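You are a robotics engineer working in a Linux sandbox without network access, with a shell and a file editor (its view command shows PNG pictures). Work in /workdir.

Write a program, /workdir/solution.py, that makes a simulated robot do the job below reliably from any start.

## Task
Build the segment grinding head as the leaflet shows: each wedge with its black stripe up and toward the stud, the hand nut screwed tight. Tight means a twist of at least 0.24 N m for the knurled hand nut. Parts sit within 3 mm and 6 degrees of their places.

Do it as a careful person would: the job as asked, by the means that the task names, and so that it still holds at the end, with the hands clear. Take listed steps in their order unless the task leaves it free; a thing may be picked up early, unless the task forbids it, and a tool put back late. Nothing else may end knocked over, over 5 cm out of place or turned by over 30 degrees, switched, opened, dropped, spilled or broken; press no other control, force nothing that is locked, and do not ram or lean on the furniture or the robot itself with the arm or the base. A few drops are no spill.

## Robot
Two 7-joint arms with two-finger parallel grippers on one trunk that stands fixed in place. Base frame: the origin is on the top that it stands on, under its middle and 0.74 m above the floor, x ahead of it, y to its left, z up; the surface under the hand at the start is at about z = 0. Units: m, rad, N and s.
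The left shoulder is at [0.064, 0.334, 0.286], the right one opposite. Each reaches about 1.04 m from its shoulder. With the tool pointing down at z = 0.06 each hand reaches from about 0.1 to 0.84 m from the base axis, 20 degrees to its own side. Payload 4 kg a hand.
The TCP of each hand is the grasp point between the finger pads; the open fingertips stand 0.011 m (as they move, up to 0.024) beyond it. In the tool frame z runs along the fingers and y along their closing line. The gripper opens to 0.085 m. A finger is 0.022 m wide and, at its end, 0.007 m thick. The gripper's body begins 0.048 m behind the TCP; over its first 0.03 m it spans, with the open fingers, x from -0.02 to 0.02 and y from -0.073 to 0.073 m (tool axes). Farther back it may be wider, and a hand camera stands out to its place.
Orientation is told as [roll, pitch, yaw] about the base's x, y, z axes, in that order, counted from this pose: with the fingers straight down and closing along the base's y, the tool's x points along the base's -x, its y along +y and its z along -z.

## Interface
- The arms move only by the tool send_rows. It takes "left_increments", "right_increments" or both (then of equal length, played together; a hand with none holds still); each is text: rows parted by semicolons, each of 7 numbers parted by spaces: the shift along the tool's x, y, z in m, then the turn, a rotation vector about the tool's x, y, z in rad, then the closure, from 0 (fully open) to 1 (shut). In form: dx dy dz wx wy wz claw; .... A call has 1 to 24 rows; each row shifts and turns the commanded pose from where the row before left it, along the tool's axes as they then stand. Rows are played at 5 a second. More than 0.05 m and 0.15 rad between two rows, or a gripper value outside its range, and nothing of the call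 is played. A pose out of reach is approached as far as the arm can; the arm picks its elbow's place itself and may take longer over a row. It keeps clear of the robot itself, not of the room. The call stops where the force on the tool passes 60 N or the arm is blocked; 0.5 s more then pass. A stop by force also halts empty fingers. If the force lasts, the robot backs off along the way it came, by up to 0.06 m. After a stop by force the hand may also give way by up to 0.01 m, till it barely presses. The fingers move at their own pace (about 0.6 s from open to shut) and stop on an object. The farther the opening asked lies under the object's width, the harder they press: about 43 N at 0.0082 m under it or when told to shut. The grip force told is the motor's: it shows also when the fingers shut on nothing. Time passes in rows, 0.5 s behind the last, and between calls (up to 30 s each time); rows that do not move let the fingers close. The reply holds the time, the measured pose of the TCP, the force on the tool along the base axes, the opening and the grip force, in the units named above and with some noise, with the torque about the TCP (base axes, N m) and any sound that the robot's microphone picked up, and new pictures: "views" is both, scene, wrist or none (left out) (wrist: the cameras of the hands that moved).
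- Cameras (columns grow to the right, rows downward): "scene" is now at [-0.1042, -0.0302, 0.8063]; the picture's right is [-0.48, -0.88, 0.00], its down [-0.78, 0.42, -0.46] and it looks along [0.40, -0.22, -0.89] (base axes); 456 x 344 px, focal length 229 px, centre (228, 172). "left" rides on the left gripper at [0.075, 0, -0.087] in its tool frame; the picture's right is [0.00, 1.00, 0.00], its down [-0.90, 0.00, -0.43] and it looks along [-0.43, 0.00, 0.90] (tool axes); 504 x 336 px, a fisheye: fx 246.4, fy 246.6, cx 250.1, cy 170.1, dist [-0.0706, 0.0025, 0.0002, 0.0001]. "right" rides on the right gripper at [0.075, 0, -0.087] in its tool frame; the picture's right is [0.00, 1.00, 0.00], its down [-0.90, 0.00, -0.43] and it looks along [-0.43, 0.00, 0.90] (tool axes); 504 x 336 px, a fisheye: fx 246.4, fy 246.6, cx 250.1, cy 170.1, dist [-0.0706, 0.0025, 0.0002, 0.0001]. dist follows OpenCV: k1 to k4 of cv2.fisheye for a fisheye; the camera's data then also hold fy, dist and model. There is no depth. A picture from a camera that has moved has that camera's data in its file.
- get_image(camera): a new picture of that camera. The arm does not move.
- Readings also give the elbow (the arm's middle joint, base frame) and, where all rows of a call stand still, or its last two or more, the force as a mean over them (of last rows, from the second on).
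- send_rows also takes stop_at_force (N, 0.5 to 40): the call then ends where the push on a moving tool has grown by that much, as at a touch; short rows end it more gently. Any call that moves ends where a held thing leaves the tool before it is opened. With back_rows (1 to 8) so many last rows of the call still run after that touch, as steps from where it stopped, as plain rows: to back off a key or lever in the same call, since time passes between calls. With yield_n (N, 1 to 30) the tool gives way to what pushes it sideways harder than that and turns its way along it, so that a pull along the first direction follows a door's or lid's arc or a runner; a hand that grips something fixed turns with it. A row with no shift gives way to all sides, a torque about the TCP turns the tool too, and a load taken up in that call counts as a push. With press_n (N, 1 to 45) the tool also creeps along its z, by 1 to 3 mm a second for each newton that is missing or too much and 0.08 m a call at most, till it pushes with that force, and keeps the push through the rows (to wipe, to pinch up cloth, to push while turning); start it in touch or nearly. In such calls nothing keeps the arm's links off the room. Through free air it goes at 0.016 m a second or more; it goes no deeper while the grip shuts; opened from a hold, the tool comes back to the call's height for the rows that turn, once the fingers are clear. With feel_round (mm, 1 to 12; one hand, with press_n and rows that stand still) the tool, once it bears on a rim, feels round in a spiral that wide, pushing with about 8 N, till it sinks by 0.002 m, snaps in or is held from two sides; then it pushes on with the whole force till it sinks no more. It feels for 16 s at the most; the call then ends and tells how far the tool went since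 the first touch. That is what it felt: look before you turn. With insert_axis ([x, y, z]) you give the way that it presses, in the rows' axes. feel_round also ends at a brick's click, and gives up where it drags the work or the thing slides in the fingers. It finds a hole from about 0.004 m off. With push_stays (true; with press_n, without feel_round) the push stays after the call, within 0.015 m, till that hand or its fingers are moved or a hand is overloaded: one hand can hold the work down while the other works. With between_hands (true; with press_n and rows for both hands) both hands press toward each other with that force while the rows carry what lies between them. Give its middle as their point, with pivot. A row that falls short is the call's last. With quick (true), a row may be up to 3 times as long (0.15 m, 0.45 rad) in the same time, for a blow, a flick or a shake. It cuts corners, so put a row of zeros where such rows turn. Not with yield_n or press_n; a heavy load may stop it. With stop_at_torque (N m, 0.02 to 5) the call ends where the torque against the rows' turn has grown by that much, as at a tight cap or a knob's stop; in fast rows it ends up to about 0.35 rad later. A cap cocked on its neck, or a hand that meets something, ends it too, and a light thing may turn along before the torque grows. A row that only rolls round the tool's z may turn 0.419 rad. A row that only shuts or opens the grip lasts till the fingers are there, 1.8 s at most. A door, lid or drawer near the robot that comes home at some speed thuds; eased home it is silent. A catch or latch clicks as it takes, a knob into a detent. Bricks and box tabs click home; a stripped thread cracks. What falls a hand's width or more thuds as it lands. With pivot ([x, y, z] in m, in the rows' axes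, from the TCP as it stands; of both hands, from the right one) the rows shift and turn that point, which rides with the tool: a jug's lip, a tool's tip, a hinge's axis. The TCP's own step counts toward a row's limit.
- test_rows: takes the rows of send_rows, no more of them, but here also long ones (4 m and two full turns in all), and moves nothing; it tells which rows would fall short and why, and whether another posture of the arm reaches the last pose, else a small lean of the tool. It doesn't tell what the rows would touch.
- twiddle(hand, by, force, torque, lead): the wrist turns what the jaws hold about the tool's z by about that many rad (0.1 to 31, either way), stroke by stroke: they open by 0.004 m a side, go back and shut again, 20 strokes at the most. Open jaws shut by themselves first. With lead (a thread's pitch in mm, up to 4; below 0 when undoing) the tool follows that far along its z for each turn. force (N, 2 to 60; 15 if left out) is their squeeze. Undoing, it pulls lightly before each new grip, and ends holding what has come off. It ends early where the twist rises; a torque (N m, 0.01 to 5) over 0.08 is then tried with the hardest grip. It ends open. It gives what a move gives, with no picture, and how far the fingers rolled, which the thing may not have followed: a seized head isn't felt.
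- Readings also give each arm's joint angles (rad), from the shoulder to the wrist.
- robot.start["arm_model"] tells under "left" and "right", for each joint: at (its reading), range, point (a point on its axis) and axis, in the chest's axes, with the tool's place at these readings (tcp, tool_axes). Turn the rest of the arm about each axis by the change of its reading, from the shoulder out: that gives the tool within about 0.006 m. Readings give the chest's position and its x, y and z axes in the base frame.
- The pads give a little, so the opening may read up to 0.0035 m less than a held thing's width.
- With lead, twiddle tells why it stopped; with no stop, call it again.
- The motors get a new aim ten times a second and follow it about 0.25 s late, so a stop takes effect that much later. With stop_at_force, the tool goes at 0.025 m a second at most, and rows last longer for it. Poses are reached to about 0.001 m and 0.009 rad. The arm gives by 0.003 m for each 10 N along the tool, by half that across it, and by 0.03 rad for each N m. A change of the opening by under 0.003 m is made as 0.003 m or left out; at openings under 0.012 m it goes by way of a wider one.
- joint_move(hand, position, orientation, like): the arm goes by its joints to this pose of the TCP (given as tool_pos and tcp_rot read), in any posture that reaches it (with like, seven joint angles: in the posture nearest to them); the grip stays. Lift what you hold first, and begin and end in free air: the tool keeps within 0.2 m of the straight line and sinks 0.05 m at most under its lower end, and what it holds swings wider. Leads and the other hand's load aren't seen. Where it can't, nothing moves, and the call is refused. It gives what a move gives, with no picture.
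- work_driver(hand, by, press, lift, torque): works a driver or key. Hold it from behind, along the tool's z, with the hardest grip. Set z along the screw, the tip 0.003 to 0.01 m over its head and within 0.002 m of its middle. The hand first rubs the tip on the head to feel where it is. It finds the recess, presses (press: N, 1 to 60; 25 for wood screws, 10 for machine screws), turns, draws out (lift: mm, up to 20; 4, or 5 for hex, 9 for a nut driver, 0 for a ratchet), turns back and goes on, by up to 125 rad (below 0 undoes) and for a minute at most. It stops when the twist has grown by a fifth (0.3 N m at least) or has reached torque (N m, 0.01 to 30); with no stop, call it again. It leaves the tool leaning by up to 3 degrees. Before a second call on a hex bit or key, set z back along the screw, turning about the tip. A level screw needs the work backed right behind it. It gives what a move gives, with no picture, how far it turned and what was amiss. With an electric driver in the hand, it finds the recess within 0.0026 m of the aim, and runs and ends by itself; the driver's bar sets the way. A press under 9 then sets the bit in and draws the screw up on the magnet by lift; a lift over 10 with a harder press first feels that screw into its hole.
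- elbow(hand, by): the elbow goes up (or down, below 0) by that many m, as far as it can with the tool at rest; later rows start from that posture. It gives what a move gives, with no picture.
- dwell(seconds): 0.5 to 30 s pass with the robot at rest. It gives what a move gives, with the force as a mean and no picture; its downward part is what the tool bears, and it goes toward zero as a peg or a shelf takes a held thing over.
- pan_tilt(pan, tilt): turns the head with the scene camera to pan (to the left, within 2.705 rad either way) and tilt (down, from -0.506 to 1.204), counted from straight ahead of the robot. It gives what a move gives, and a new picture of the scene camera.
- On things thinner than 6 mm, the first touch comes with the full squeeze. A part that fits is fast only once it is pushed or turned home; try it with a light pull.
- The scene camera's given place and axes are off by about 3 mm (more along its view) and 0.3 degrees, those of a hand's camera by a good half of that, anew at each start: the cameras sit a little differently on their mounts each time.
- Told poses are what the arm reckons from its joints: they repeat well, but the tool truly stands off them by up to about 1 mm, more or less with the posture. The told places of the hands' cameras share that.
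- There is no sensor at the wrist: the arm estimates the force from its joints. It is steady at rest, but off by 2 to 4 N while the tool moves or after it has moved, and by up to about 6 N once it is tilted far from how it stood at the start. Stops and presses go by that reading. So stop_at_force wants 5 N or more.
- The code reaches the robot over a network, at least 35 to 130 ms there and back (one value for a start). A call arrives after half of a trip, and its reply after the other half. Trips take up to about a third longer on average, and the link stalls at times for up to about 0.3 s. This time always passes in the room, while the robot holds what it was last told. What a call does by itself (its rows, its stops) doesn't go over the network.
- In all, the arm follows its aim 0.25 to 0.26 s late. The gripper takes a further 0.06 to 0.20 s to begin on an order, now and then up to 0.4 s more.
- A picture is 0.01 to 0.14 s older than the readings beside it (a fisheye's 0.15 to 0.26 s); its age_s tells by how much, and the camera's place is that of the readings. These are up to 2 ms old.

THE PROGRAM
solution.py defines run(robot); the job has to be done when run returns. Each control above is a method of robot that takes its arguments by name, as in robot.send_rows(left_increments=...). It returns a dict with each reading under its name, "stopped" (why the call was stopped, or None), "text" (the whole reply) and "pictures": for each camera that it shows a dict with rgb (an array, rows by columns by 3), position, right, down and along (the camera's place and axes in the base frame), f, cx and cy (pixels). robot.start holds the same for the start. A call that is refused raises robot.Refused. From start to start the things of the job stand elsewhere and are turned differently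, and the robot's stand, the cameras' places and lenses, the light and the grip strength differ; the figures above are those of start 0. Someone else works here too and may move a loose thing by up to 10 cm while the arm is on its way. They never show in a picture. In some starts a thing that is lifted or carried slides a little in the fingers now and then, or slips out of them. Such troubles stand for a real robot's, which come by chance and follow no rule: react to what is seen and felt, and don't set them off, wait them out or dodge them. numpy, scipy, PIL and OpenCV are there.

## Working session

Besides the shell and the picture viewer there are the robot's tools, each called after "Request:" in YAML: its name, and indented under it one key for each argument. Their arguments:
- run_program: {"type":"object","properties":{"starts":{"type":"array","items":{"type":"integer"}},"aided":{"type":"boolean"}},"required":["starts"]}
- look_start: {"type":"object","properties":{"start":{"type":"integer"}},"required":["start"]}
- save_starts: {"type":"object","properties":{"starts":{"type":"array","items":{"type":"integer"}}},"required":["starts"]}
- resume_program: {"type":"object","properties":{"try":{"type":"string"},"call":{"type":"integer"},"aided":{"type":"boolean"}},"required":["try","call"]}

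Start 0 reads:
clock: 0.0
left_tool_pos: [0.4555, -0.0621, 0.3679]
left_tcp_rot: [0.0, 0.002, 0.0]
left_ft_force: [0.0, 0.0, 0.0]
left_moment: [0.0, 0.0, 0.0]
left_gripper_width: 0.0852
left_gripper_force: 0.1
left_joint angles: [0.817, 0.627, 0.098, 0.782, -0.058, 1.737, 2.393]
left_elbow: [0.2332, 0.1541, 0.6261]
right_tool_pos: [0.0619, -0.6763, 0.3603]
right_tcp_rot: [0.0, 0.0, 0.0]
right_ft_force: [0.0, 0.0, 0.0]
right_moment: [0.0, 0.0, 0.0]
right_gripper_width: 0.0852
right_gripper_force: 0.0
right_joint angles: [-1.496, 0.079, 0.08, 1.606, -0.007, 1.457, -1.566]
right_elbow: [0.0568, -0.3639, 0.7051]
chest position: [0.0001, 0.0, 0.2859]
chest axes: [[1.0, 0.0, 0.0], [0.0, 1.0, 0.0], [0.0, 0.0, 1.0]]
head pan, tilt: [-0.497, 1.094]
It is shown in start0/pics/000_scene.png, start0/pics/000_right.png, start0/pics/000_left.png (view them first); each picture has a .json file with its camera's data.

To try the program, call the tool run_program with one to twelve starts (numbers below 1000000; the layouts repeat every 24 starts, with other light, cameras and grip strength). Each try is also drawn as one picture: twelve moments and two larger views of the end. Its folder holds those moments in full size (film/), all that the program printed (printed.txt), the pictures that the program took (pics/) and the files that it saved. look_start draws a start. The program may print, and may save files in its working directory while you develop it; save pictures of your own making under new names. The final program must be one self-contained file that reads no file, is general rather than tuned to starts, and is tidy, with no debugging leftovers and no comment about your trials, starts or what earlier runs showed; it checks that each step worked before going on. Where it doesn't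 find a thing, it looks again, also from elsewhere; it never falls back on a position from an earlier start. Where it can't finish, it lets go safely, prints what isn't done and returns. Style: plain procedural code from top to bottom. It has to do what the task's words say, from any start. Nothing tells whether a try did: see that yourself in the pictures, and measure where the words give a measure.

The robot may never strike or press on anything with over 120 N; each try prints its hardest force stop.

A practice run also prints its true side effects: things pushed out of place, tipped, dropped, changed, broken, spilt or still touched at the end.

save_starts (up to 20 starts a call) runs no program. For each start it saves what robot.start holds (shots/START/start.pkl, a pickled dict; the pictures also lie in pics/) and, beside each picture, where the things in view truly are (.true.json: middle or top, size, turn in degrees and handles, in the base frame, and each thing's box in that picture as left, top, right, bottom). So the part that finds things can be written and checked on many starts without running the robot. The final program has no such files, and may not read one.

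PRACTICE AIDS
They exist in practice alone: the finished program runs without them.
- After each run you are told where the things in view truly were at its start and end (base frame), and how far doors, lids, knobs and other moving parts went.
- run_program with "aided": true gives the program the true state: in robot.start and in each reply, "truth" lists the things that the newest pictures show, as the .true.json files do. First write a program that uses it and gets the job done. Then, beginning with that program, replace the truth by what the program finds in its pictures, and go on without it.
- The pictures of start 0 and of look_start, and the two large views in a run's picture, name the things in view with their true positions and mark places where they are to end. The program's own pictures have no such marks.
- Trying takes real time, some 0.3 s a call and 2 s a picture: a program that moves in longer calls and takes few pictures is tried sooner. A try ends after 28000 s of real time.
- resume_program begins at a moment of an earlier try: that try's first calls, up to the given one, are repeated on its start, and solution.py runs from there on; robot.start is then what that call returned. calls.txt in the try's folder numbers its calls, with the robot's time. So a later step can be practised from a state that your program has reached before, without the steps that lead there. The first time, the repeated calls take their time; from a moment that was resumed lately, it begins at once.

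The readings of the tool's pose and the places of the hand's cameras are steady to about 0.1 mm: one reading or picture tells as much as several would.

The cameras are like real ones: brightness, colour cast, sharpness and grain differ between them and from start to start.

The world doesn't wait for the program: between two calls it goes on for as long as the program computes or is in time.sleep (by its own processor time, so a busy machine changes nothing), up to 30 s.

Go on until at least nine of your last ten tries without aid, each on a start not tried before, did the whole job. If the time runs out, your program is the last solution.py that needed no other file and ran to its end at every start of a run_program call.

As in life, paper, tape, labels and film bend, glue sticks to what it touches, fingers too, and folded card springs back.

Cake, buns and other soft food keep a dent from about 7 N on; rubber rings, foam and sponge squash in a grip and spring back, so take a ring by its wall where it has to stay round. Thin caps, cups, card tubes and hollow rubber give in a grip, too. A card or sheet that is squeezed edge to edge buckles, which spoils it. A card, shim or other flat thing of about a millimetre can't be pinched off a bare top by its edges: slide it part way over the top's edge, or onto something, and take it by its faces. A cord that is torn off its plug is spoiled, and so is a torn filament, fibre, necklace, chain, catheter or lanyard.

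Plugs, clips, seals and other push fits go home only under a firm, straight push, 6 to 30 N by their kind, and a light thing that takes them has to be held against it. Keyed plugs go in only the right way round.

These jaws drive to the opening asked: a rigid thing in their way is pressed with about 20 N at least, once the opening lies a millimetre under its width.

```bash
cd /workdir; ls -laR . | head -50; cat start0/pics/*.json; nproc; free -g; python3 -c "import cv2, numpy, scipy, PIL; print(cv2.__version__, numpy.__version__, scipy.__version__, PIL.__version__)"; pip list 2>/dev/null
```

```text
.:
total 16
drwxr-xr-x  4 agent agent 4096 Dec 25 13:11 .
drwxr-xr-x 22 root  root  4096 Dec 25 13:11 ..
drwxr-xr-x  2 agent agent 4096 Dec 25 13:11 pics
drwxr-xr-x  3 agent agent 4096 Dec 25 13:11 start0

./pics:
total 8
drwxr-xr-x 2 agent agent 4096 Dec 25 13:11 .
drwxr-xr-x 4 agent agent 4096 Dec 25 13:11 ..

./start0:
total 12
drwxr-xr-x 3 agent agent 4096 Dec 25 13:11 .
drwxr-xr-x 4 agent agent 4096 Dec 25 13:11 ..
drwxr-xr-x 2 agent agent 4096 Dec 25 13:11 pics

./start0/pics:
total 784
drwxr-xr-x 2 agent agent   4096 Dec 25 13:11 .
drwxr-xr-x 3 agent agent   4096 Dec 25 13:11 ..
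-rw-r--r-- 1 agent agent    272 Jan  1  1970 000_left.json
-rw-r--r-- 1 agent agent 248753 Jan  1  1970 000_left.png
-rw-r--r-- 1 agent agent    269 Jan  1  1970 000_right.json
-rw-r--r-- 1 agent agent 240801 Jan  1  1970 000_right.png
-rw-r--r-- 1 agent agent    199 Jan  1  1970 000_scene.json
-rw-r--r-- 1 agent agent 289868 Jan  1  1970 000_scene.png
{"position": [0.3805, -0.0618, 0.4557], "right": [-0.0013, 1.0, 0.0013], "down": [0.9039, 0.0006, 0.4277], "along": [0.4277, 0.0017, -0.9039], "f": 246.4, "cx": 250.1, "cy": 170.1, "fy": 246.6, "dist": [-0.0706, 0.0025, 0.0002, 0.0001], "model": "fisheye", "age_s": 0.191}{"position": [-0.0135, -0.6763, 0.4468], "right": [-0.0008, 1.0, 0.0009], "down": [0.9033, 0.0004, 0.429], "along": [0.429, 0.001, -0.9033], "f": 246.4, "cx": 250.1, "cy": 170.1, "fy": 246.6, "dist": [-0.0706, 0.0025, 0.0002, 0.0001], "model": "fisheye", "age_s": 0.24}{"position": [-0.1042, -0.0302, 0.8063], "right": [-0.4769, -0.879, 0.0], "down": [-0.7811, 0.4238, -0.4585], "along": [0.403, -0.2187, -0.8887], "f": 228.7, "cx": 228.0, "cy": 172.0, "age_s": 0.024}2
               total        used        free      shared  buff/cache   available
Mem:               3           0           3           0           0           3
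Swap:              0           0           0
4.12.0 2.3.5 1.16.1 12.3.0
```

View /workdir/start0/pics/000_scene.png

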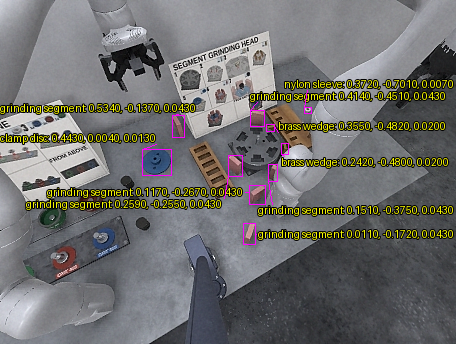

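View /workdir/start0/pics/000_right.png

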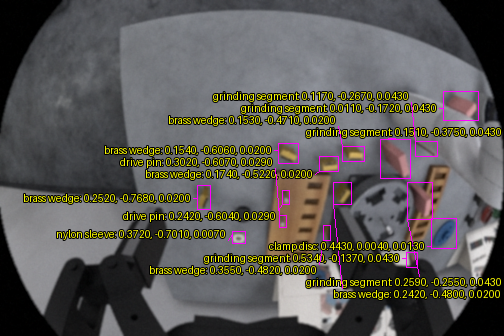

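View /workdir/start0/pics/000_left.png

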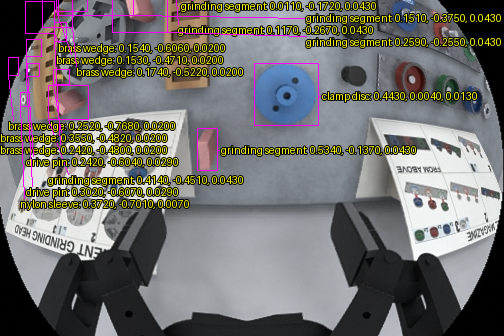

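Request:
save_starts:
  starts: [0,1,2,3,4,5,6,7,8,9,10,11]

```text
shots/0: start.pkl, pics/000_scene.true.json, pics/000_right.true.json, pics/000_left.true.json
shots/1: start.pkl, pics/000_scene.true.json, pics/000_right.true.json, pics/000_left.true.json
shots/2: start.pkl, pics/000_scene.true.json, pics/000_right.true.json, pics/000_left.true.json
shots/3: start.pkl, pics/000_scene.true.json, pics/000_right.true.json, pics/000_left.true.json
shots/4: start.pkl, pics/000_scene.true.json, pics/000_right.true.json, pics/000_left.true.json
shots/5: start.pkl, pics/000_scene.true.json, pics/000_right.true.json, pics/000_left.true.json
shots/6: start.pkl, pics/000_scene.true.json, pics/000_right.true.json, pics/000_left.true.json
shots/7: start.pkl, pics/000_scene.true.json, pics/000_right.true.json, pics/000_left.true.json
shots/8: start.pkl, pics/000_scene.true.json, pics/000_right.true.json, pics/000_left.true.json
shots/9: start.pkl, pics/000_scene.true.json, pics/000_right.true.json, pics/000_left.true.json
shots/10: start.pkl, pics/000_scene.true.json, pics/000_right.true.json, pics/000_left.true.json
shots/11: start.pkl, pics/000_scene.true.json, pics/000_right.true.json, pics/000_left.true.json
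```

Request:
look_start:
  start: 1

```text
clock: 0.0
left_tool_pos: [0.4551, -0.0671, 0.3982]
left_tcp_rot: [0.0, 0.0, 0.0]
left_ft_force: [0.0, 0.0, 0.0]
left_moment: [0.0, 0.0, 0.0]
left_gripper_width: 0.0853
left_gripper_force: 0.1
left_joint angles: [0.764, 0.665, -0.065, 0.614, 0.042, 1.862, 2.339]
left_elbow: [0.251, 0.1539, 0.6171]
right_tool_pos: [0.1685, -0.6625, 0.3859]
right_tcp_rot: [0.0, 0.0, 0.0]
right_ft_force: [0.0, 0.0, 0.0]
right_moment: [0.0, 0.0, 0.0]
right_gripper_width: 0.0853
right_gripper_force: 0.0
right_joint angles: [-0.902, 0.079, 0.396, 1.527, -0.031, 1.541, -1.843]
right_elbow: [0.077, -0.3619, 0.7049]
chest position: [-0.0001, 0.0001, 0.2859]
chest axes: [[1.0, -0.0004, 0.0], [0.0004, 1.0, 0.0], [0.0, 0.0, 1.0]]
head pan, tilt: [-0.527, 0.939]
pictures: runs/002_start1/pics/000_scene.png, runs/002_start1/pics/000_right.png, runs/002_start1/pics/000_left.png
```

```bash
cd /workdir; python3 -c "
import json
for c in ['scene','left','right']:
    d=json.load(open(f'shots/0/pics/000_{c}.true.json'))
    print(c)
    for t in (d if isinstance(d,list) else d.items()): print(t)
"; ls shots/0 shots/0/pics; python3 -c "
import pickle
d=pickle.load(open('shots/0/start.pkl','rb'))
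for k,v in d.items():
    if k!='pictures': print(k, repr(v))
for k,v in d['pictures'].items(): print(k, {a:(b if a!='rgb' else b.shape) for a,b in v.items()})
"
```

```text
scene
('time_s', 0.0)
('things', [{'name': 'grinding segment', 'centre': [0.011, -0.172, 0.043], 'size': [0.018, 0.05, 0.085], 'yaw': 40.0, 'tilt': 0, 'foot_top_z': [0.0, 0.085], 'box': [243, 223, 255, 244]}, {'name': 'brass wedge', 'centre': [0.252, -0.768, 0.02], 'size': [0.016, 0.03, 0.04], 'yaw': -113.0, 'tilt': 0, 'foot_top_z': [0.0, 0.04]}, {'name': 'grinding segment', 'centre': [0.534, -0.137, 0.043], 'size': [0.018, 0.05, 0.085], 'yaw': 90.0, 'tilt': 0, 'foot_top_z': [0.0, 0.085], 'box': [172, 115, 184, 137]}, {'name': 'brass wedge', 'centre': [0.154, -0.606, 0.02], 'size': [0.016, 0.03, 0.04], 'yaw': 155.0, 'tilt': 0, 'foot_top_z': [0.0, 0.04]}, {'name': 'grinding segment', 'centre': [0.151, -0.375, 0.043], 'size': [0.018, 0.05, 0.085], 'yaw': 122.0, 'tilt': 0, 'foot_top_z': [0.0, 0.085], 'box': [268, 164, 277, 181]}, {'name': 'brass wedge', 'centre': [0.153, -0.471, 0.02], 'size': [0.016, 0.03, 0.04], 'yaw': 179.0, 'tilt': 0, 'foot_top_z': [0.0, 0.04]}, {'name': 'grinding segment', 'centre': [0.117, -0.267, 0.043], 'size': [0.018, 0.05, 0.085], 'yaw': 5.0, 'tilt': 0, 'foot_top_z': [0.0, 0.085], 'box': [249, 185, 265, 204]}, {'name': 'brass wedge', 'centre': [0.174, -0.522, 0.02], 'size': [0.016, 0.03, 0.04], 'yaw': 8.0, 'tilt': 0, 'foot_top_z': [0.0, 0.04]}, {'name': 'grinding segment', 'centre': [0.414, -0.451, 0.043], 'size': [0.018, 0.05, 0.085], 'yaw': 137.0, 'tilt': 0, 'foot_top_z': [0.0, 0.085], 'box': [250, 110, 264, 126]}, {'name': 'brass wedge', 'centre': [0.355, -0.482, 0.02], 'size': [0.016, 0.03, 0.04], 'yaw': 165.0, 'tilt': 0, 'foot_top_z': [0.0, 0.04], 'box': [266, 124, 274,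 131]}, {'name': 'grinding segment', 'centre': [0.259, -0.255, 0.043], 'size': [0.018, 0.05, 0.085], 'yaw': -73.0, 'tilt': 0, 'foot_top_z': [0.0, 0.085], 'box': [228, 155, 242, 176]}, {'name': 'brass wedge', 'centre': [0.242, -0.48, 0.02], 'size': [0.016, 0.03, 0.04], 'yaw': 64.0, 'tilt': 0, 'foot_top_z': [0.0, 0.04], 'box': [281, 143, 288, 154]}, {'name': 'drive pin', 'centre': [0.242, -0.604, 0.029], 'size': [0.01, 0.01, 0.045], 'yaw': 177.0, 'tilt': 0, 'foot_top_z': [0.006, 0.051]}, {'name': 'drive pin', 'centre': [0.302, -0.607, 0.029], 'size': [0.01, 0.01, 0.045], 'yaw': 177.0, 'tilt': 0, 'foot_top_z': [0.006, 0.051]}, {'name': 'nylon sleeve', 'centre': [0.372, -0.701, 0.007], 'size': [0.028, 0.028, 0.013], 'yaw': 148.0, 'tilt': 0, 'foot_top_z': [0.0, 0.013], 'box': [304, 107, 311, 113]}, {'name': 'clamp disc', 'centre': [0.443, 0.004, 0.013], 'size': [0.115, 0.115, 0.026], 'yaw': -32.0, 'tilt': 0, 'foot_top_z': [0.0, 0.026], 'box': [142, 149, 171, 175]}])
left
('time_s', 0.0)
('things', [{'name': 'grinding segment', 'centre': [0.011, -0.172, 0.043], 'size': [0.018, 0.05, 0.085], 'yaw': 40.0, 'tilt': 0, 'foot_top_z': [0.0, 0.085], 'box': [181, -83, 204, -73]}, {'name': 'brass wedge', 'centre': [0.252, -0.768, 0.02], 'size': [0.016, 0.03, 0.04], 'yaw': -113.0, 'tilt': 0, 'foot_top_z': [0.0, 0.04], 'box': [8, 57, 18, 75]}, {'name': 'grinding segment', 'centre': [0.534, -0.137, 0.043], 'size': [0.018, 0.05, 0.085], 'yaw': 90.0, 'tilt': 0, 'foot_top_z': [0.0, 0.085], 'box': [197, 128, 217, 170]}, {'name': 'brass wedge', 'centre': [0.154, -0.606, 0.02], 'size': [0.016, 0.03, 0.04], 'yaw': 155.0, 'tilt': 0, 'foot_top_z': [0.0, 0.04], 'box': [25, 1, 54, 33]}, {'name': 'grinding segment', 'centre': [0.151, -0.375, 0.043], 'size': [0.018, 0.05, 0.085], 'yaw': 122.0, 'tilt':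 0, 'foot_top_z': [0.0, 0.085], 'box': [58, -51, 133, 15]}, {'name': 'brass wedge', 'centre': [0.153, -0.471, 0.02], 'size': [0.016, 0.03, 0.04], 'yaw': 179.0, 'tilt': 0, 'foot_top_z': [0.0, 0.04], 'box': [56, -16, 87, 11]}, {'name': 'grinding segment', 'centre': [0.117, -0.267, 0.043], 'size': [0.018, 0.05, 0.085], 'yaw': 5.0, 'tilt': 0, 'foot_top_z': [0.0, 0.085], 'box': [106, -69, 174, -23]}, {'name': 'brass wedge', 'centre': [0.174, -0.522, 0.02], 'size': [0.016, 0.03, 0.04], 'yaw': 8.0, 'tilt': 0, 'foot_top_z': [0.0, 0.04], 'box': [42, -2, 72, 27]}, {'name': 'grinding segment', 'centre': [0.414, -0.451, 0.043], 'size': [0.018, 0.05, 0.085], 'yaw': 137.0, 'tilt': 0, 'foot_top_z': [0.0, 0.085], 'box': [48, 85, 88, 119]}, {'name': 'brass wedge', 'centre': [0.355, -0.482, 0.02], 'size': [0.016, 0.03, 0.04], 'yaw': 165.0, 'tilt': 0, 'foot_top_z': [0.0, 0.04], 'box': [53, 69, 69, 84]}, {'name': 'grinding segment', 'centre': [0.259, -0.255, 0.043], 'size': [0.018, 0.05, 0.085], 'yaw': -73.0, 'tilt': 0, 'foot_top_z': [0.0, 0.085], 'box': [112, -17, 167, 32]}, {'name': 'brass wedge', 'centre': [0.242, -0.48, 0.02], 'size': [0.016, 0.03, 0.04], 'yaw': 64.0, 'tilt': 0, 'foot_top_z': [0.0, 0.04], 'box': [54, 22, 66, 41]}, {'name': 'drive pin', 'centre': [0.242, -0.604, 0.029], 'size': [0.01, 0.01, 0.045], 'yaw': 177.0, 'tilt': 0, 'foot_top_z': [0.006, 0.051], 'box': [26, 39, 41, 56]}, {'name': 'drive pin', 'centre': [0.302, -0.607, 0.029], 'size': [0.01, 0.01, 0.045], 'yaw': 177.0, 'tilt': 0, 'foot_top_z': [0.006, 0.051], 'box': [26, 63, 39, 76]}, {'name': 'nylon sleeve', 'centre': [0.372, -0.701, 0.007], 'size': [0.028, 0.028, 0.013], 'yaw': 148.0, 'tilt': 0, 'foot_top_z': [0.0, 0.013], 'box': [20, 92, 29, 106]}, {'name': 'clamp disc', 'centre': [0.443, 0.004, 0.013], 'size':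 [0.115, 0.115, 0.026], 'yaw': -32.0, 'tilt': 0, 'foot_top_z': [0.0, 0.026], 'box': [254, 63, 318, 125]}])
right
('time_s', 0.0)
('things', [{'name': 'grinding segment', 'centre': [0.011, -0.172, 0.043], 'size': [0.018, 0.05, 0.085], 'yaw': 40.0, 'tilt': 0, 'foot_top_z': [0.0, 0.085], 'box': [443, 91, 478, 120]}, {'name': 'brass wedge', 'centre': [0.252, -0.768, 0.02], 'size': [0.016, 0.03, 0.04], 'yaw': -113.0, 'tilt': 0, 'foot_top_z': [0.0, 0.04], 'box': [197, 185, 210, 209]}, {'name': 'grinding segment', 'centre': [0.534, -0.137, 0.043], 'size': [0.018, 0.05, 0.085], 'yaw': 90.0, 'tilt': 0, 'foot_top_z': [0.0, 0.085], 'box': [406, 252, 417, 267]}, {'name': 'brass wedge', 'centre': [0.154, -0.606, 0.02], 'size': [0.016, 0.03, 0.04], 'yaw': 155.0, 'tilt': 0, 'foot_top_z': [0.0, 0.04], 'box': [278, 143, 298, 163]}, {'name': 'grinding segment', 'centre': [0.151, -0.375, 0.043], 'size': [0.018, 0.05, 0.085], 'yaw': 122.0, 'tilt': 0, 'foot_top_z': [0.0, 0.085], 'box': [380, 139, 410, 178]}, {'name': 'brass wedge', 'centre': [0.153, -0.471, 0.02], 'size': [0.016, 0.03, 0.04], 'yaw': 179.0, 'tilt': 0, 'foot_top_z': [0.0, 0.04], 'box': [342, 146, 364, 161]}, {'name': 'grinding segment', 'centre': [0.117, -0.267, 0.043], 'size': [0.018, 0.05, 0.085], 'yaw': 5.0, 'tilt': 0, 'foot_top_z': [0.0, 0.085], 'box': [415, 141, 437, 156]}, {'name': 'brass wedge', 'centre': [0.174, -0.522, 0.02], 'size': [0.016, 0.03, 0.04], 'yaw': 8.0, 'tilt': 0, 'foot_top_z': [0.0, 0.04], 'box': [319, 156, 338, 171]}, {'name': 'grinding segment', 'centre': [0.414, -0.451, 0.043], 'size': [0.018, 0.05, 0.085], 'yaw': 137.0, 'tilt': 0, 'foot_top_z': [0.0, 0.085]}, {'name': 'brass wedge', 'centre': [0.355, -0.482, 0.02], 'size': [0.016, 0.03, 0.04], 'yaw': 165.0, 'tilt': 0, 'foot_top_z': [0.0, 0.04], 'box':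 [323, 225, 330, 240]}, {'name': 'grinding segment', 'centre': [0.259, -0.255, 0.043], 'size': [0.018, 0.05, 0.085], 'yaw': -73.0, 'tilt': 0, 'foot_top_z': [0.0, 0.085], 'box': [407, 182, 432, 219]}, {'name': 'brass wedge', 'centre': [0.242, -0.48, 0.02], 'size': [0.016, 0.03, 0.04], 'yaw': 64.0, 'tilt': 0, 'foot_top_z': [0.0, 0.04], 'box': [333, 182, 351, 204]}, {'name': 'drive pin', 'centre': [0.242, -0.604, 0.029], 'size': [0.01, 0.01, 0.045], 'yaw': 177.0, 'tilt': 0, 'foot_top_z': [0.006, 0.051], 'box': [282, 190, 289, 204]}, {'name': 'drive pin', 'centre': [0.302, -0.607, 0.029], 'size': [0.01, 0.01, 0.045], 'yaw': 177.0, 'tilt': 0, 'foot_top_z': [0.006, 0.051], 'box': [279, 215, 286, 227]}, {'name': 'nylon sleeve', 'centre': [0.372, -0.701, 0.007], 'size': [0.028, 0.028, 0.013], 'yaw': 148.0, 'tilt': 0, 'foot_top_z': [0.0, 0.013], 'box': [232, 231, 245, 243]}, {'name': 'clamp disc', 'centre': [0.443, 0.004, 0.013], 'size': [0.115, 0.115, 0.026], 'yaw': -32.0, 'tilt': 0, 'foot_top_z': [0.0, 0.026], 'box': [431, 218, 456, 248]}])
shots/0:
pics
start.pkl

shots/0/pics:
000_left.json
000_left.png
000_left.true.json
000_right.json
000_right.png
000_right.true.json
000_scene.json
000_scene.png
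000_scene.true.json
stopped None
text 'clock: 0.0\nleft_tool_pos: [0.4555, -0.0621, 0.3679]\nleft_tcp_rot: [0.0, 0.002, 0.0]\nleft_ft_force: [0.0, 0.0, 0.0]\nleft_moment: [0.0, 0.0, 0.0]\nleft_gripper_width: 0.0852\nleft_gripper_force: 0.1\nleft_joint angles: [0.817, 0.627, 0.098, 0.782, -0.058, 1.737, 2.393]\nleft_elbow: [0.2332, 0.1541, 0.6261]\nright_tool_pos: [0.0619, -0.6763, 0.3603]\nright_tcp_rot: [0.0, 0.0, 0.0]\nright_ft_force: [0.0, 0.0, 0.0]\nright_moment: [0.0, 0.0, 0.0]\nright_gripper_width: 0.0852\nright_gripper_force: 0.0\nright_joint angles: [-1.496, 0.079, 0.08, 1.606, -0.007, 1.457, -1.566]\nright_elbow: [0.0568, -0.3639, 0.7051]\nchest position: [0.0001, 0.0, 0.2859]\nchest axes: [[1.0, 0.0, 0.0], [0.0, 1.0, 0.0], [0.0, 0.0, 1.0]]\nhead pan, tilt: [-0.497, 1.094]'
clock 0.0
left_tool_pos [0.4555, -0.0621, 0.3679]
left_tcp_rot [0.0, 0.002, 0.0]
left_ft_force [0.0, 0.0, 0.0]
left_moment [0.0, 0.0, 0.0]
left_gripper_width 0.0852
left_gripper_force 0.1
left_joint angles [0.817, 0.627, 0.098, 0.782, -0.058, 1.737, 2.393]
left_elbow [0.2332, 0.1541, 0.6261]
right_tool_pos [0.0619, -0.6763, 0.3603]
right_tcp_rot [0.0, 0.0, 0.0]
right_ft_force [0.0, 0.0, 0.0]
right_moment [0.0, 0.0, 0.0]
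right_gripper_width 0.0852
right_gripper_force 0.0
right_joint angles [-1.496, 0.079, 0.08, 1.606, -0.007, 1.457, -1.566]
right_elbow [0.0568, -0.3639, 0.7051]
chest position [0.0001, 0.0, 0.2859]
chest axes [[1.0, 0.0, 0.0], [0.0, 1.0, 0.0], [0.0, 0.0, 1.0]]
head pan, tilt [-0.497, 1.094]
arm_model {'left': {'at': [0.81699, 0.62622, 0.09704, 0.78208, -0.05812, 1.73695, 2.3932], 'range': [[-3.05433, 3.05433], [-2.19911, 2.19911], [-3.05433, 3.05433], [0.03491, 2.53073], [-3.05433, 3.05433], [-2.04204, 2.04204], [-3.05433, 3.05433]], 'point': [[0.06, 0.33, -0.1283], [0.0639, 0.3337, 0.0], [0.153, 0.2481, 0.1705], [0.2331, 0.1535, 0.3406], [0.3796, 0.009, 0.3744], [0.4561, -0.0622, 0.3917], [0.4557, -0.0622, 0.2243]], 'axis': [[0.0, 0.0, -1.0], [0.7291, 0.6844, 0.0], [0.4011, -0.4273, 0.8102], [0.6719, 0.7385, 0.0568], [0.7234, -0.6708, 0.1638], [0.68, 0.7332, -0.0004], [-0.0015, 0.0008, -1.0]], 'slides': [False, False, False, False, False, False, False], 'tcp': [0.4555, -0.0621, 0.0822], 'tool_axes': [[-1.0, -0.0007, 0.0015], [-0.0007, 1.0, 0.0008], [-0.0015, 0.0008, -1.0]]}, 'right': {'at': [-1.49575, 0.07889, 0.08063, 1.60518, -0.00628, 1.45822, -1.56486], 'range': [[-3.05433, 3.05433], [-2.19911, 2.19911], [-3.05433, 3.05433], [0.03491, 2.53073], [-3.05433, 3.05433], [-2.04204, 2.04204], [-3.05433, 3.05433]], 'point': [[0.06, -0.33, -0.1283], [0.0546, -0.3304, 0.0], [0.0495, -0.3474, 0.2098], [0.0571, -0.3639, 0.4195], [0.0623, -0.5711, 0.3959], [0.0618, -0.6763, 0.384], [0.062, -0.6763, 0.2166]], 'axis': [[0.0, 0.0, 1.0], [0.9972, 0.075, 0.0], [-0.0059, 0.0785, -0.9969], [1.0, -0.0053, -0.0063], [0.006, 0.9936, 0.1126], [1.0, -0.006, 0.0], [0.0, -0.0003, 1.0]], 'slides': [False, False, False, False, False, False, False], 'tcp': [0.062, -0.6763, 0.0745], 'tool_axes': [[-1.0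, 0.0, 0.0], [0.0, 1.0, 0.0003], [0.0, 0.0003, -1.0]]}}
scene {'position': array([-0.1042, -0.0302,  0.8063]), 'right': array([-0.4769, -0.879 ,  0.    ]), 'down': array([-0.7811,  0.4238, -0.4585]), 'along': array([ 0.403 , -0.2187, -0.8887]), 'f': 228.7, 'cx': 228.0, 'cy': 172.0, 'age_s': 0.024, 'rgb': (344, 456, 3)}
right {'position': array([-0.0135, -0.6763,  0.4468]), 'right': array([-8.e-04,  1.e+00,  9.e-04]), 'down': array([9.033e-01, 4.000e-04, 4.290e-01]), 'along': array([ 0.429 ,  0.001 , -0.9033]), 'f': 246.4, 'cx': 250.1, 'cy': 170.1, 'fy': 246.6, 'dist': array([-0.0706,  0.0025,  0.0002,  0.0001]), 'model': 'fisheye', 'age_s': 0.24, 'rgb': (336, 504, 3)}
left {'position': array([ 0.3805, -0.0618,  0.4557]), 'right': array([-0.0013,  1.    ,  0.0013]), 'down': array([9.039e-01, 6.000e-04, 4.277e-01]), 'along': array([ 0.4277,  0.0017, -0.9039]), 'f': 246.4, 'cx': 250.1, 'cy': 170.1, 'fy': 246.6, 'dist': array([-0.0706,  0.0025,  0.0002,  0.0001]), 'model': 'fisheye', 'age_s': 0.191, 'rgb': (336, 504, 3)}
```

View /workdir/runs/002_start1/pics/000_scene.png

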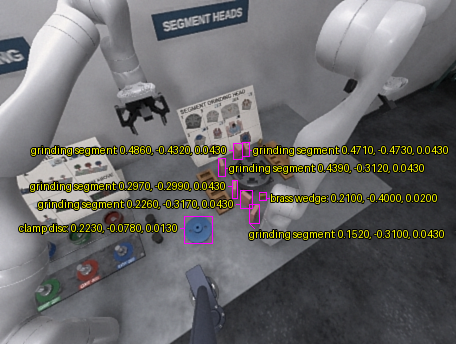

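```bash
cd /workdir; mkdir -p view; cat > vw.py <<'E'
import pickle, cv2, numpy as np, sys
def load(s): return pickle.load(open(f'/workdir/shots/{s}/start.pkl','rb'))
def save(name, rgb, k=1):
    im=cv2.resize(rgb,None,fx=k,fy=k,interpolation=cv2.INTER_CUBIC) if k!=1 else rgb
    cv2.imwrite(f'/workdir/view/{name}.png', im[...,::-1])
E
python3 -c "
from vw import *
d=load(0)
for c in ['scene','left','right']: save('s0'+c,d['pictures'][c]['rgb'],3)
ims=[load(s)['pictures']['scene']['rgb'] for s in range(12)]
save('all',np.vstack([np.hstack(ims[i*4:i*4+4]) for i in range(3)]))
"
```

```text
(no output)
```

View /workdir/view/s0scene.png

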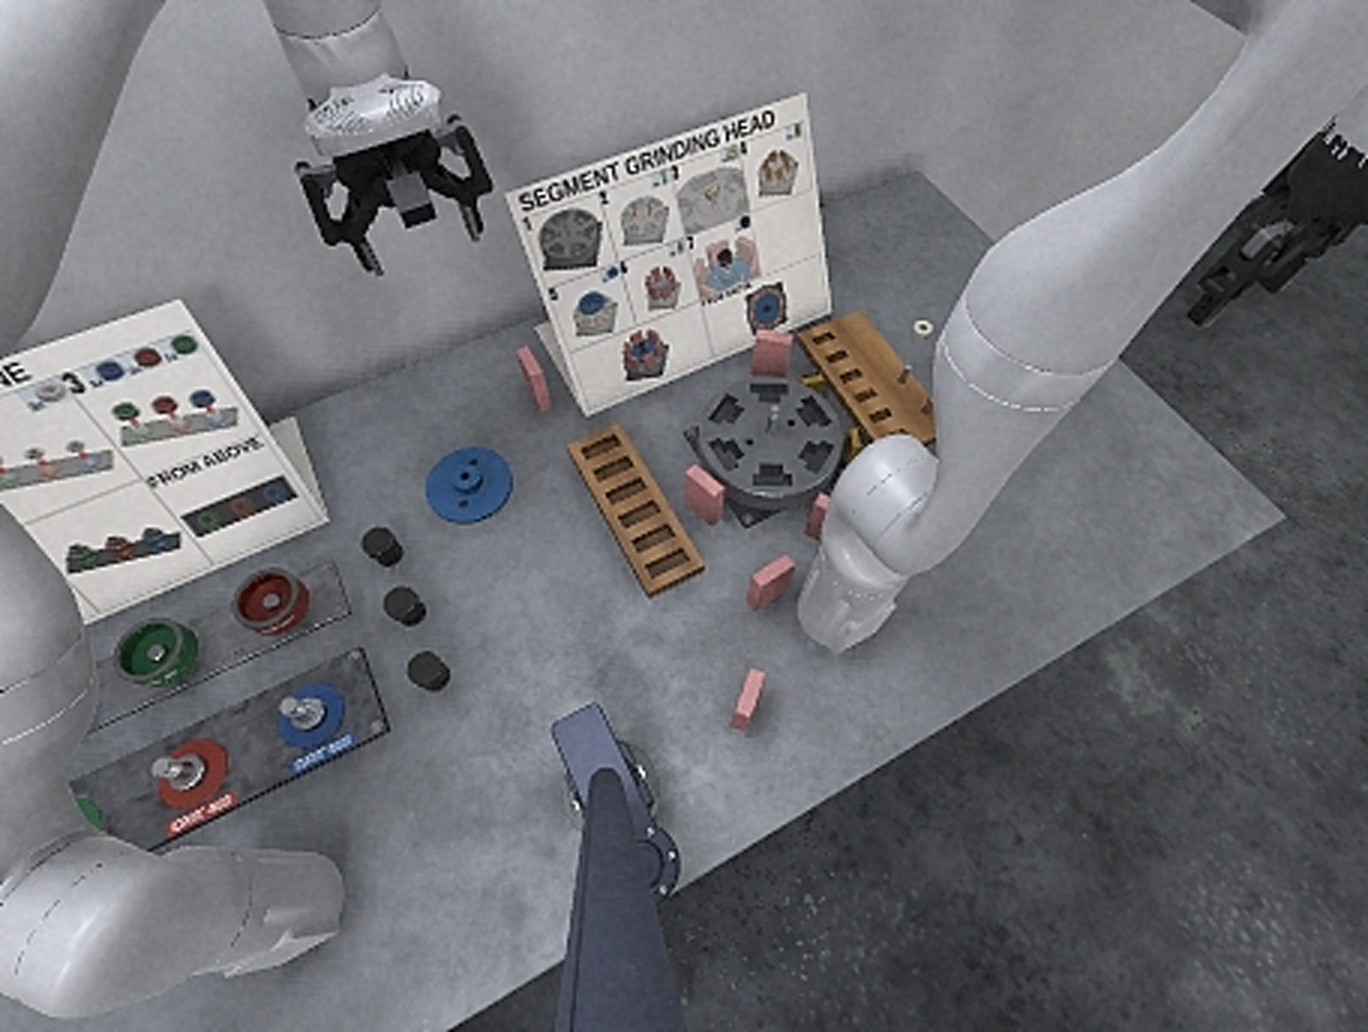

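View /workdir/view/all.png

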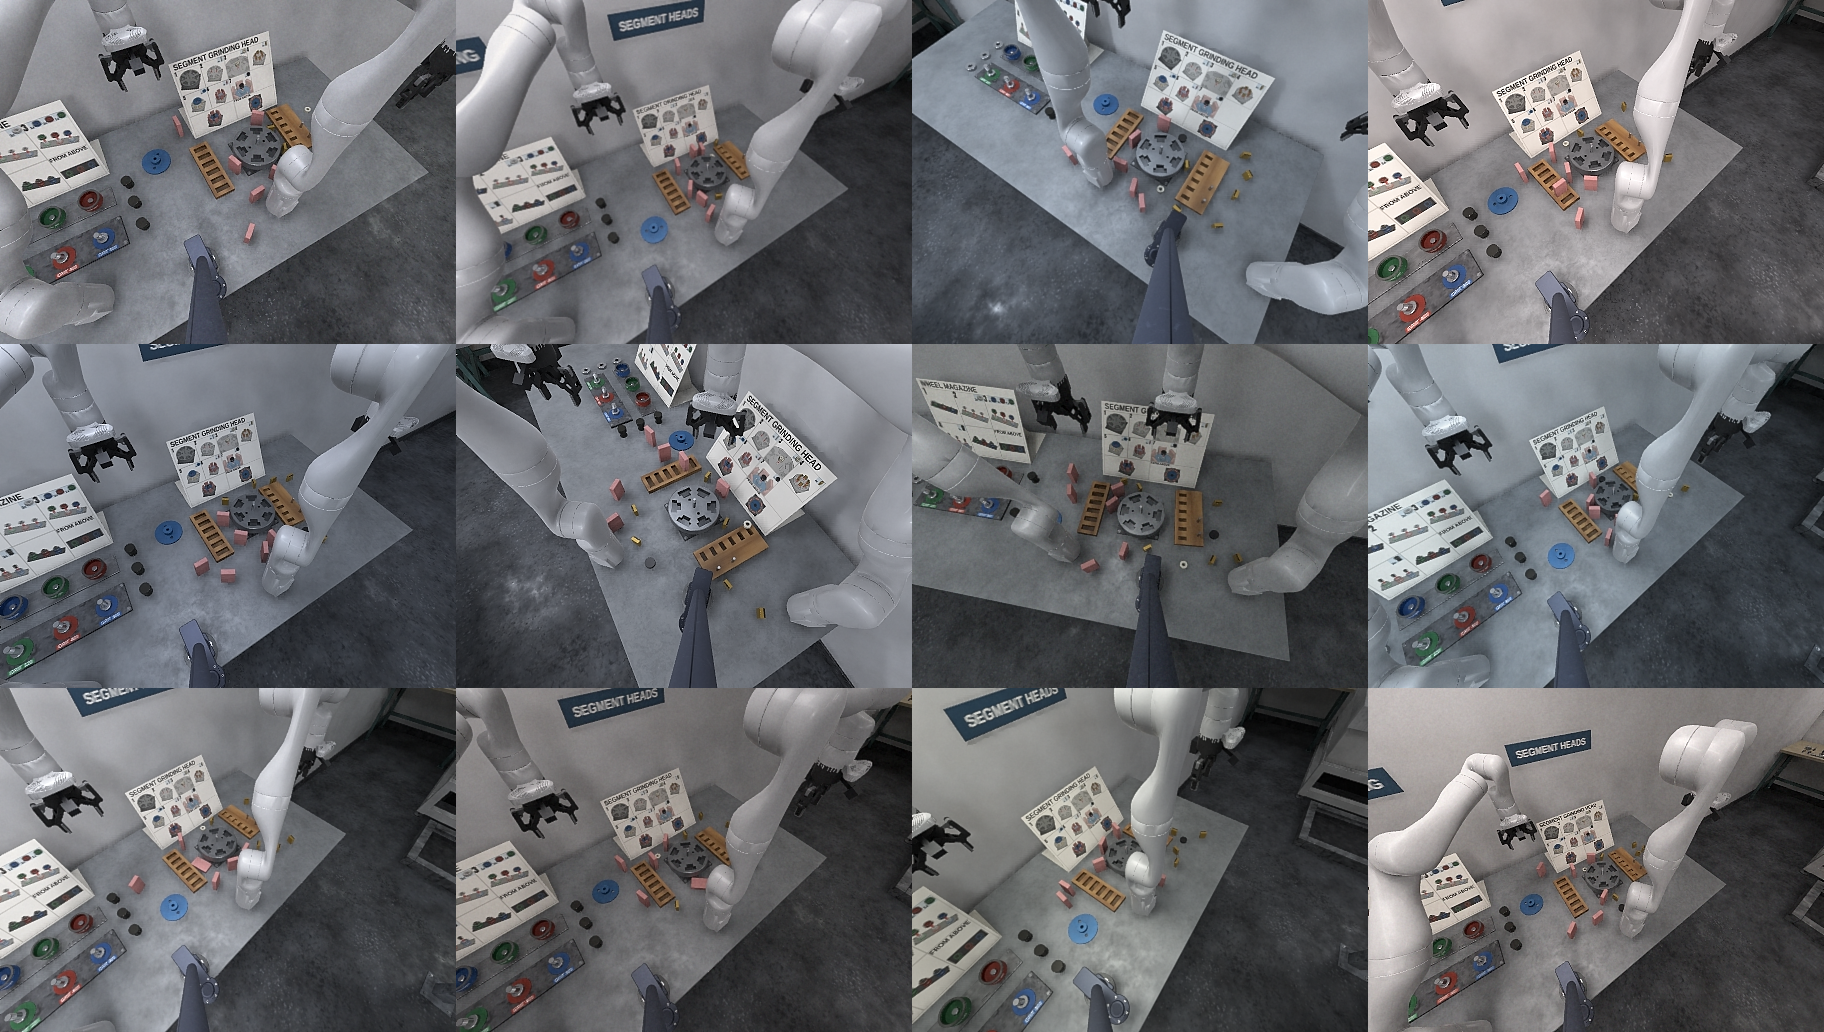

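Request:
save_starts:
  starts: [12,13,14,15,16,17,18,19,20,21,22,23]

```text
shots/12: start.pkl, pics/000_scene.true.json, pics/000_right.true.json, pics/000_left.true.json
shots/13: start.pkl, pics/000_scene.true.json, pics/000_right.true.json, pics/000_left.true.json
shots/14: start.pkl, pics/000_scene.true.json, pics/000_right.true.json, pics/000_left.true.json
shots/15: start.pkl, pics/000_scene.true.json, pics/000_right.true.json, pics/000_left.true.json
shots/16: start.pkl, pics/000_scene.true.json, pics/000_right.true.json, pics/000_left.true.json
shots/17: start.pkl, pics/000_scene.true.json, pics/000_right.true.json, pics/000_left.true.json
shots/18: start.pkl, pics/000_scene.true.json, pics/000_right.true.json, pics/000_left.true.json
shots/19: start.pkl, pics/000_scene.true.json, pics/000_right.true.json, pics/000_left.true.json
shots/20: start.pkl, pics/000_scene.true.json, pics/000_right.true.json, pics/000_left.true.json
shots/21: start.pkl, pics/000_scene.true.json, pics/000_right.true.json, pics/000_left.true.json
shots/22: start.pkl, pics/000_scene.true.json, pics/000_right.true.json, pics/000_left.true.json
shots/23: start.pkl, pics/000_scene.true.json, pics/000_right.true.json, pics/000_left.true.json
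```

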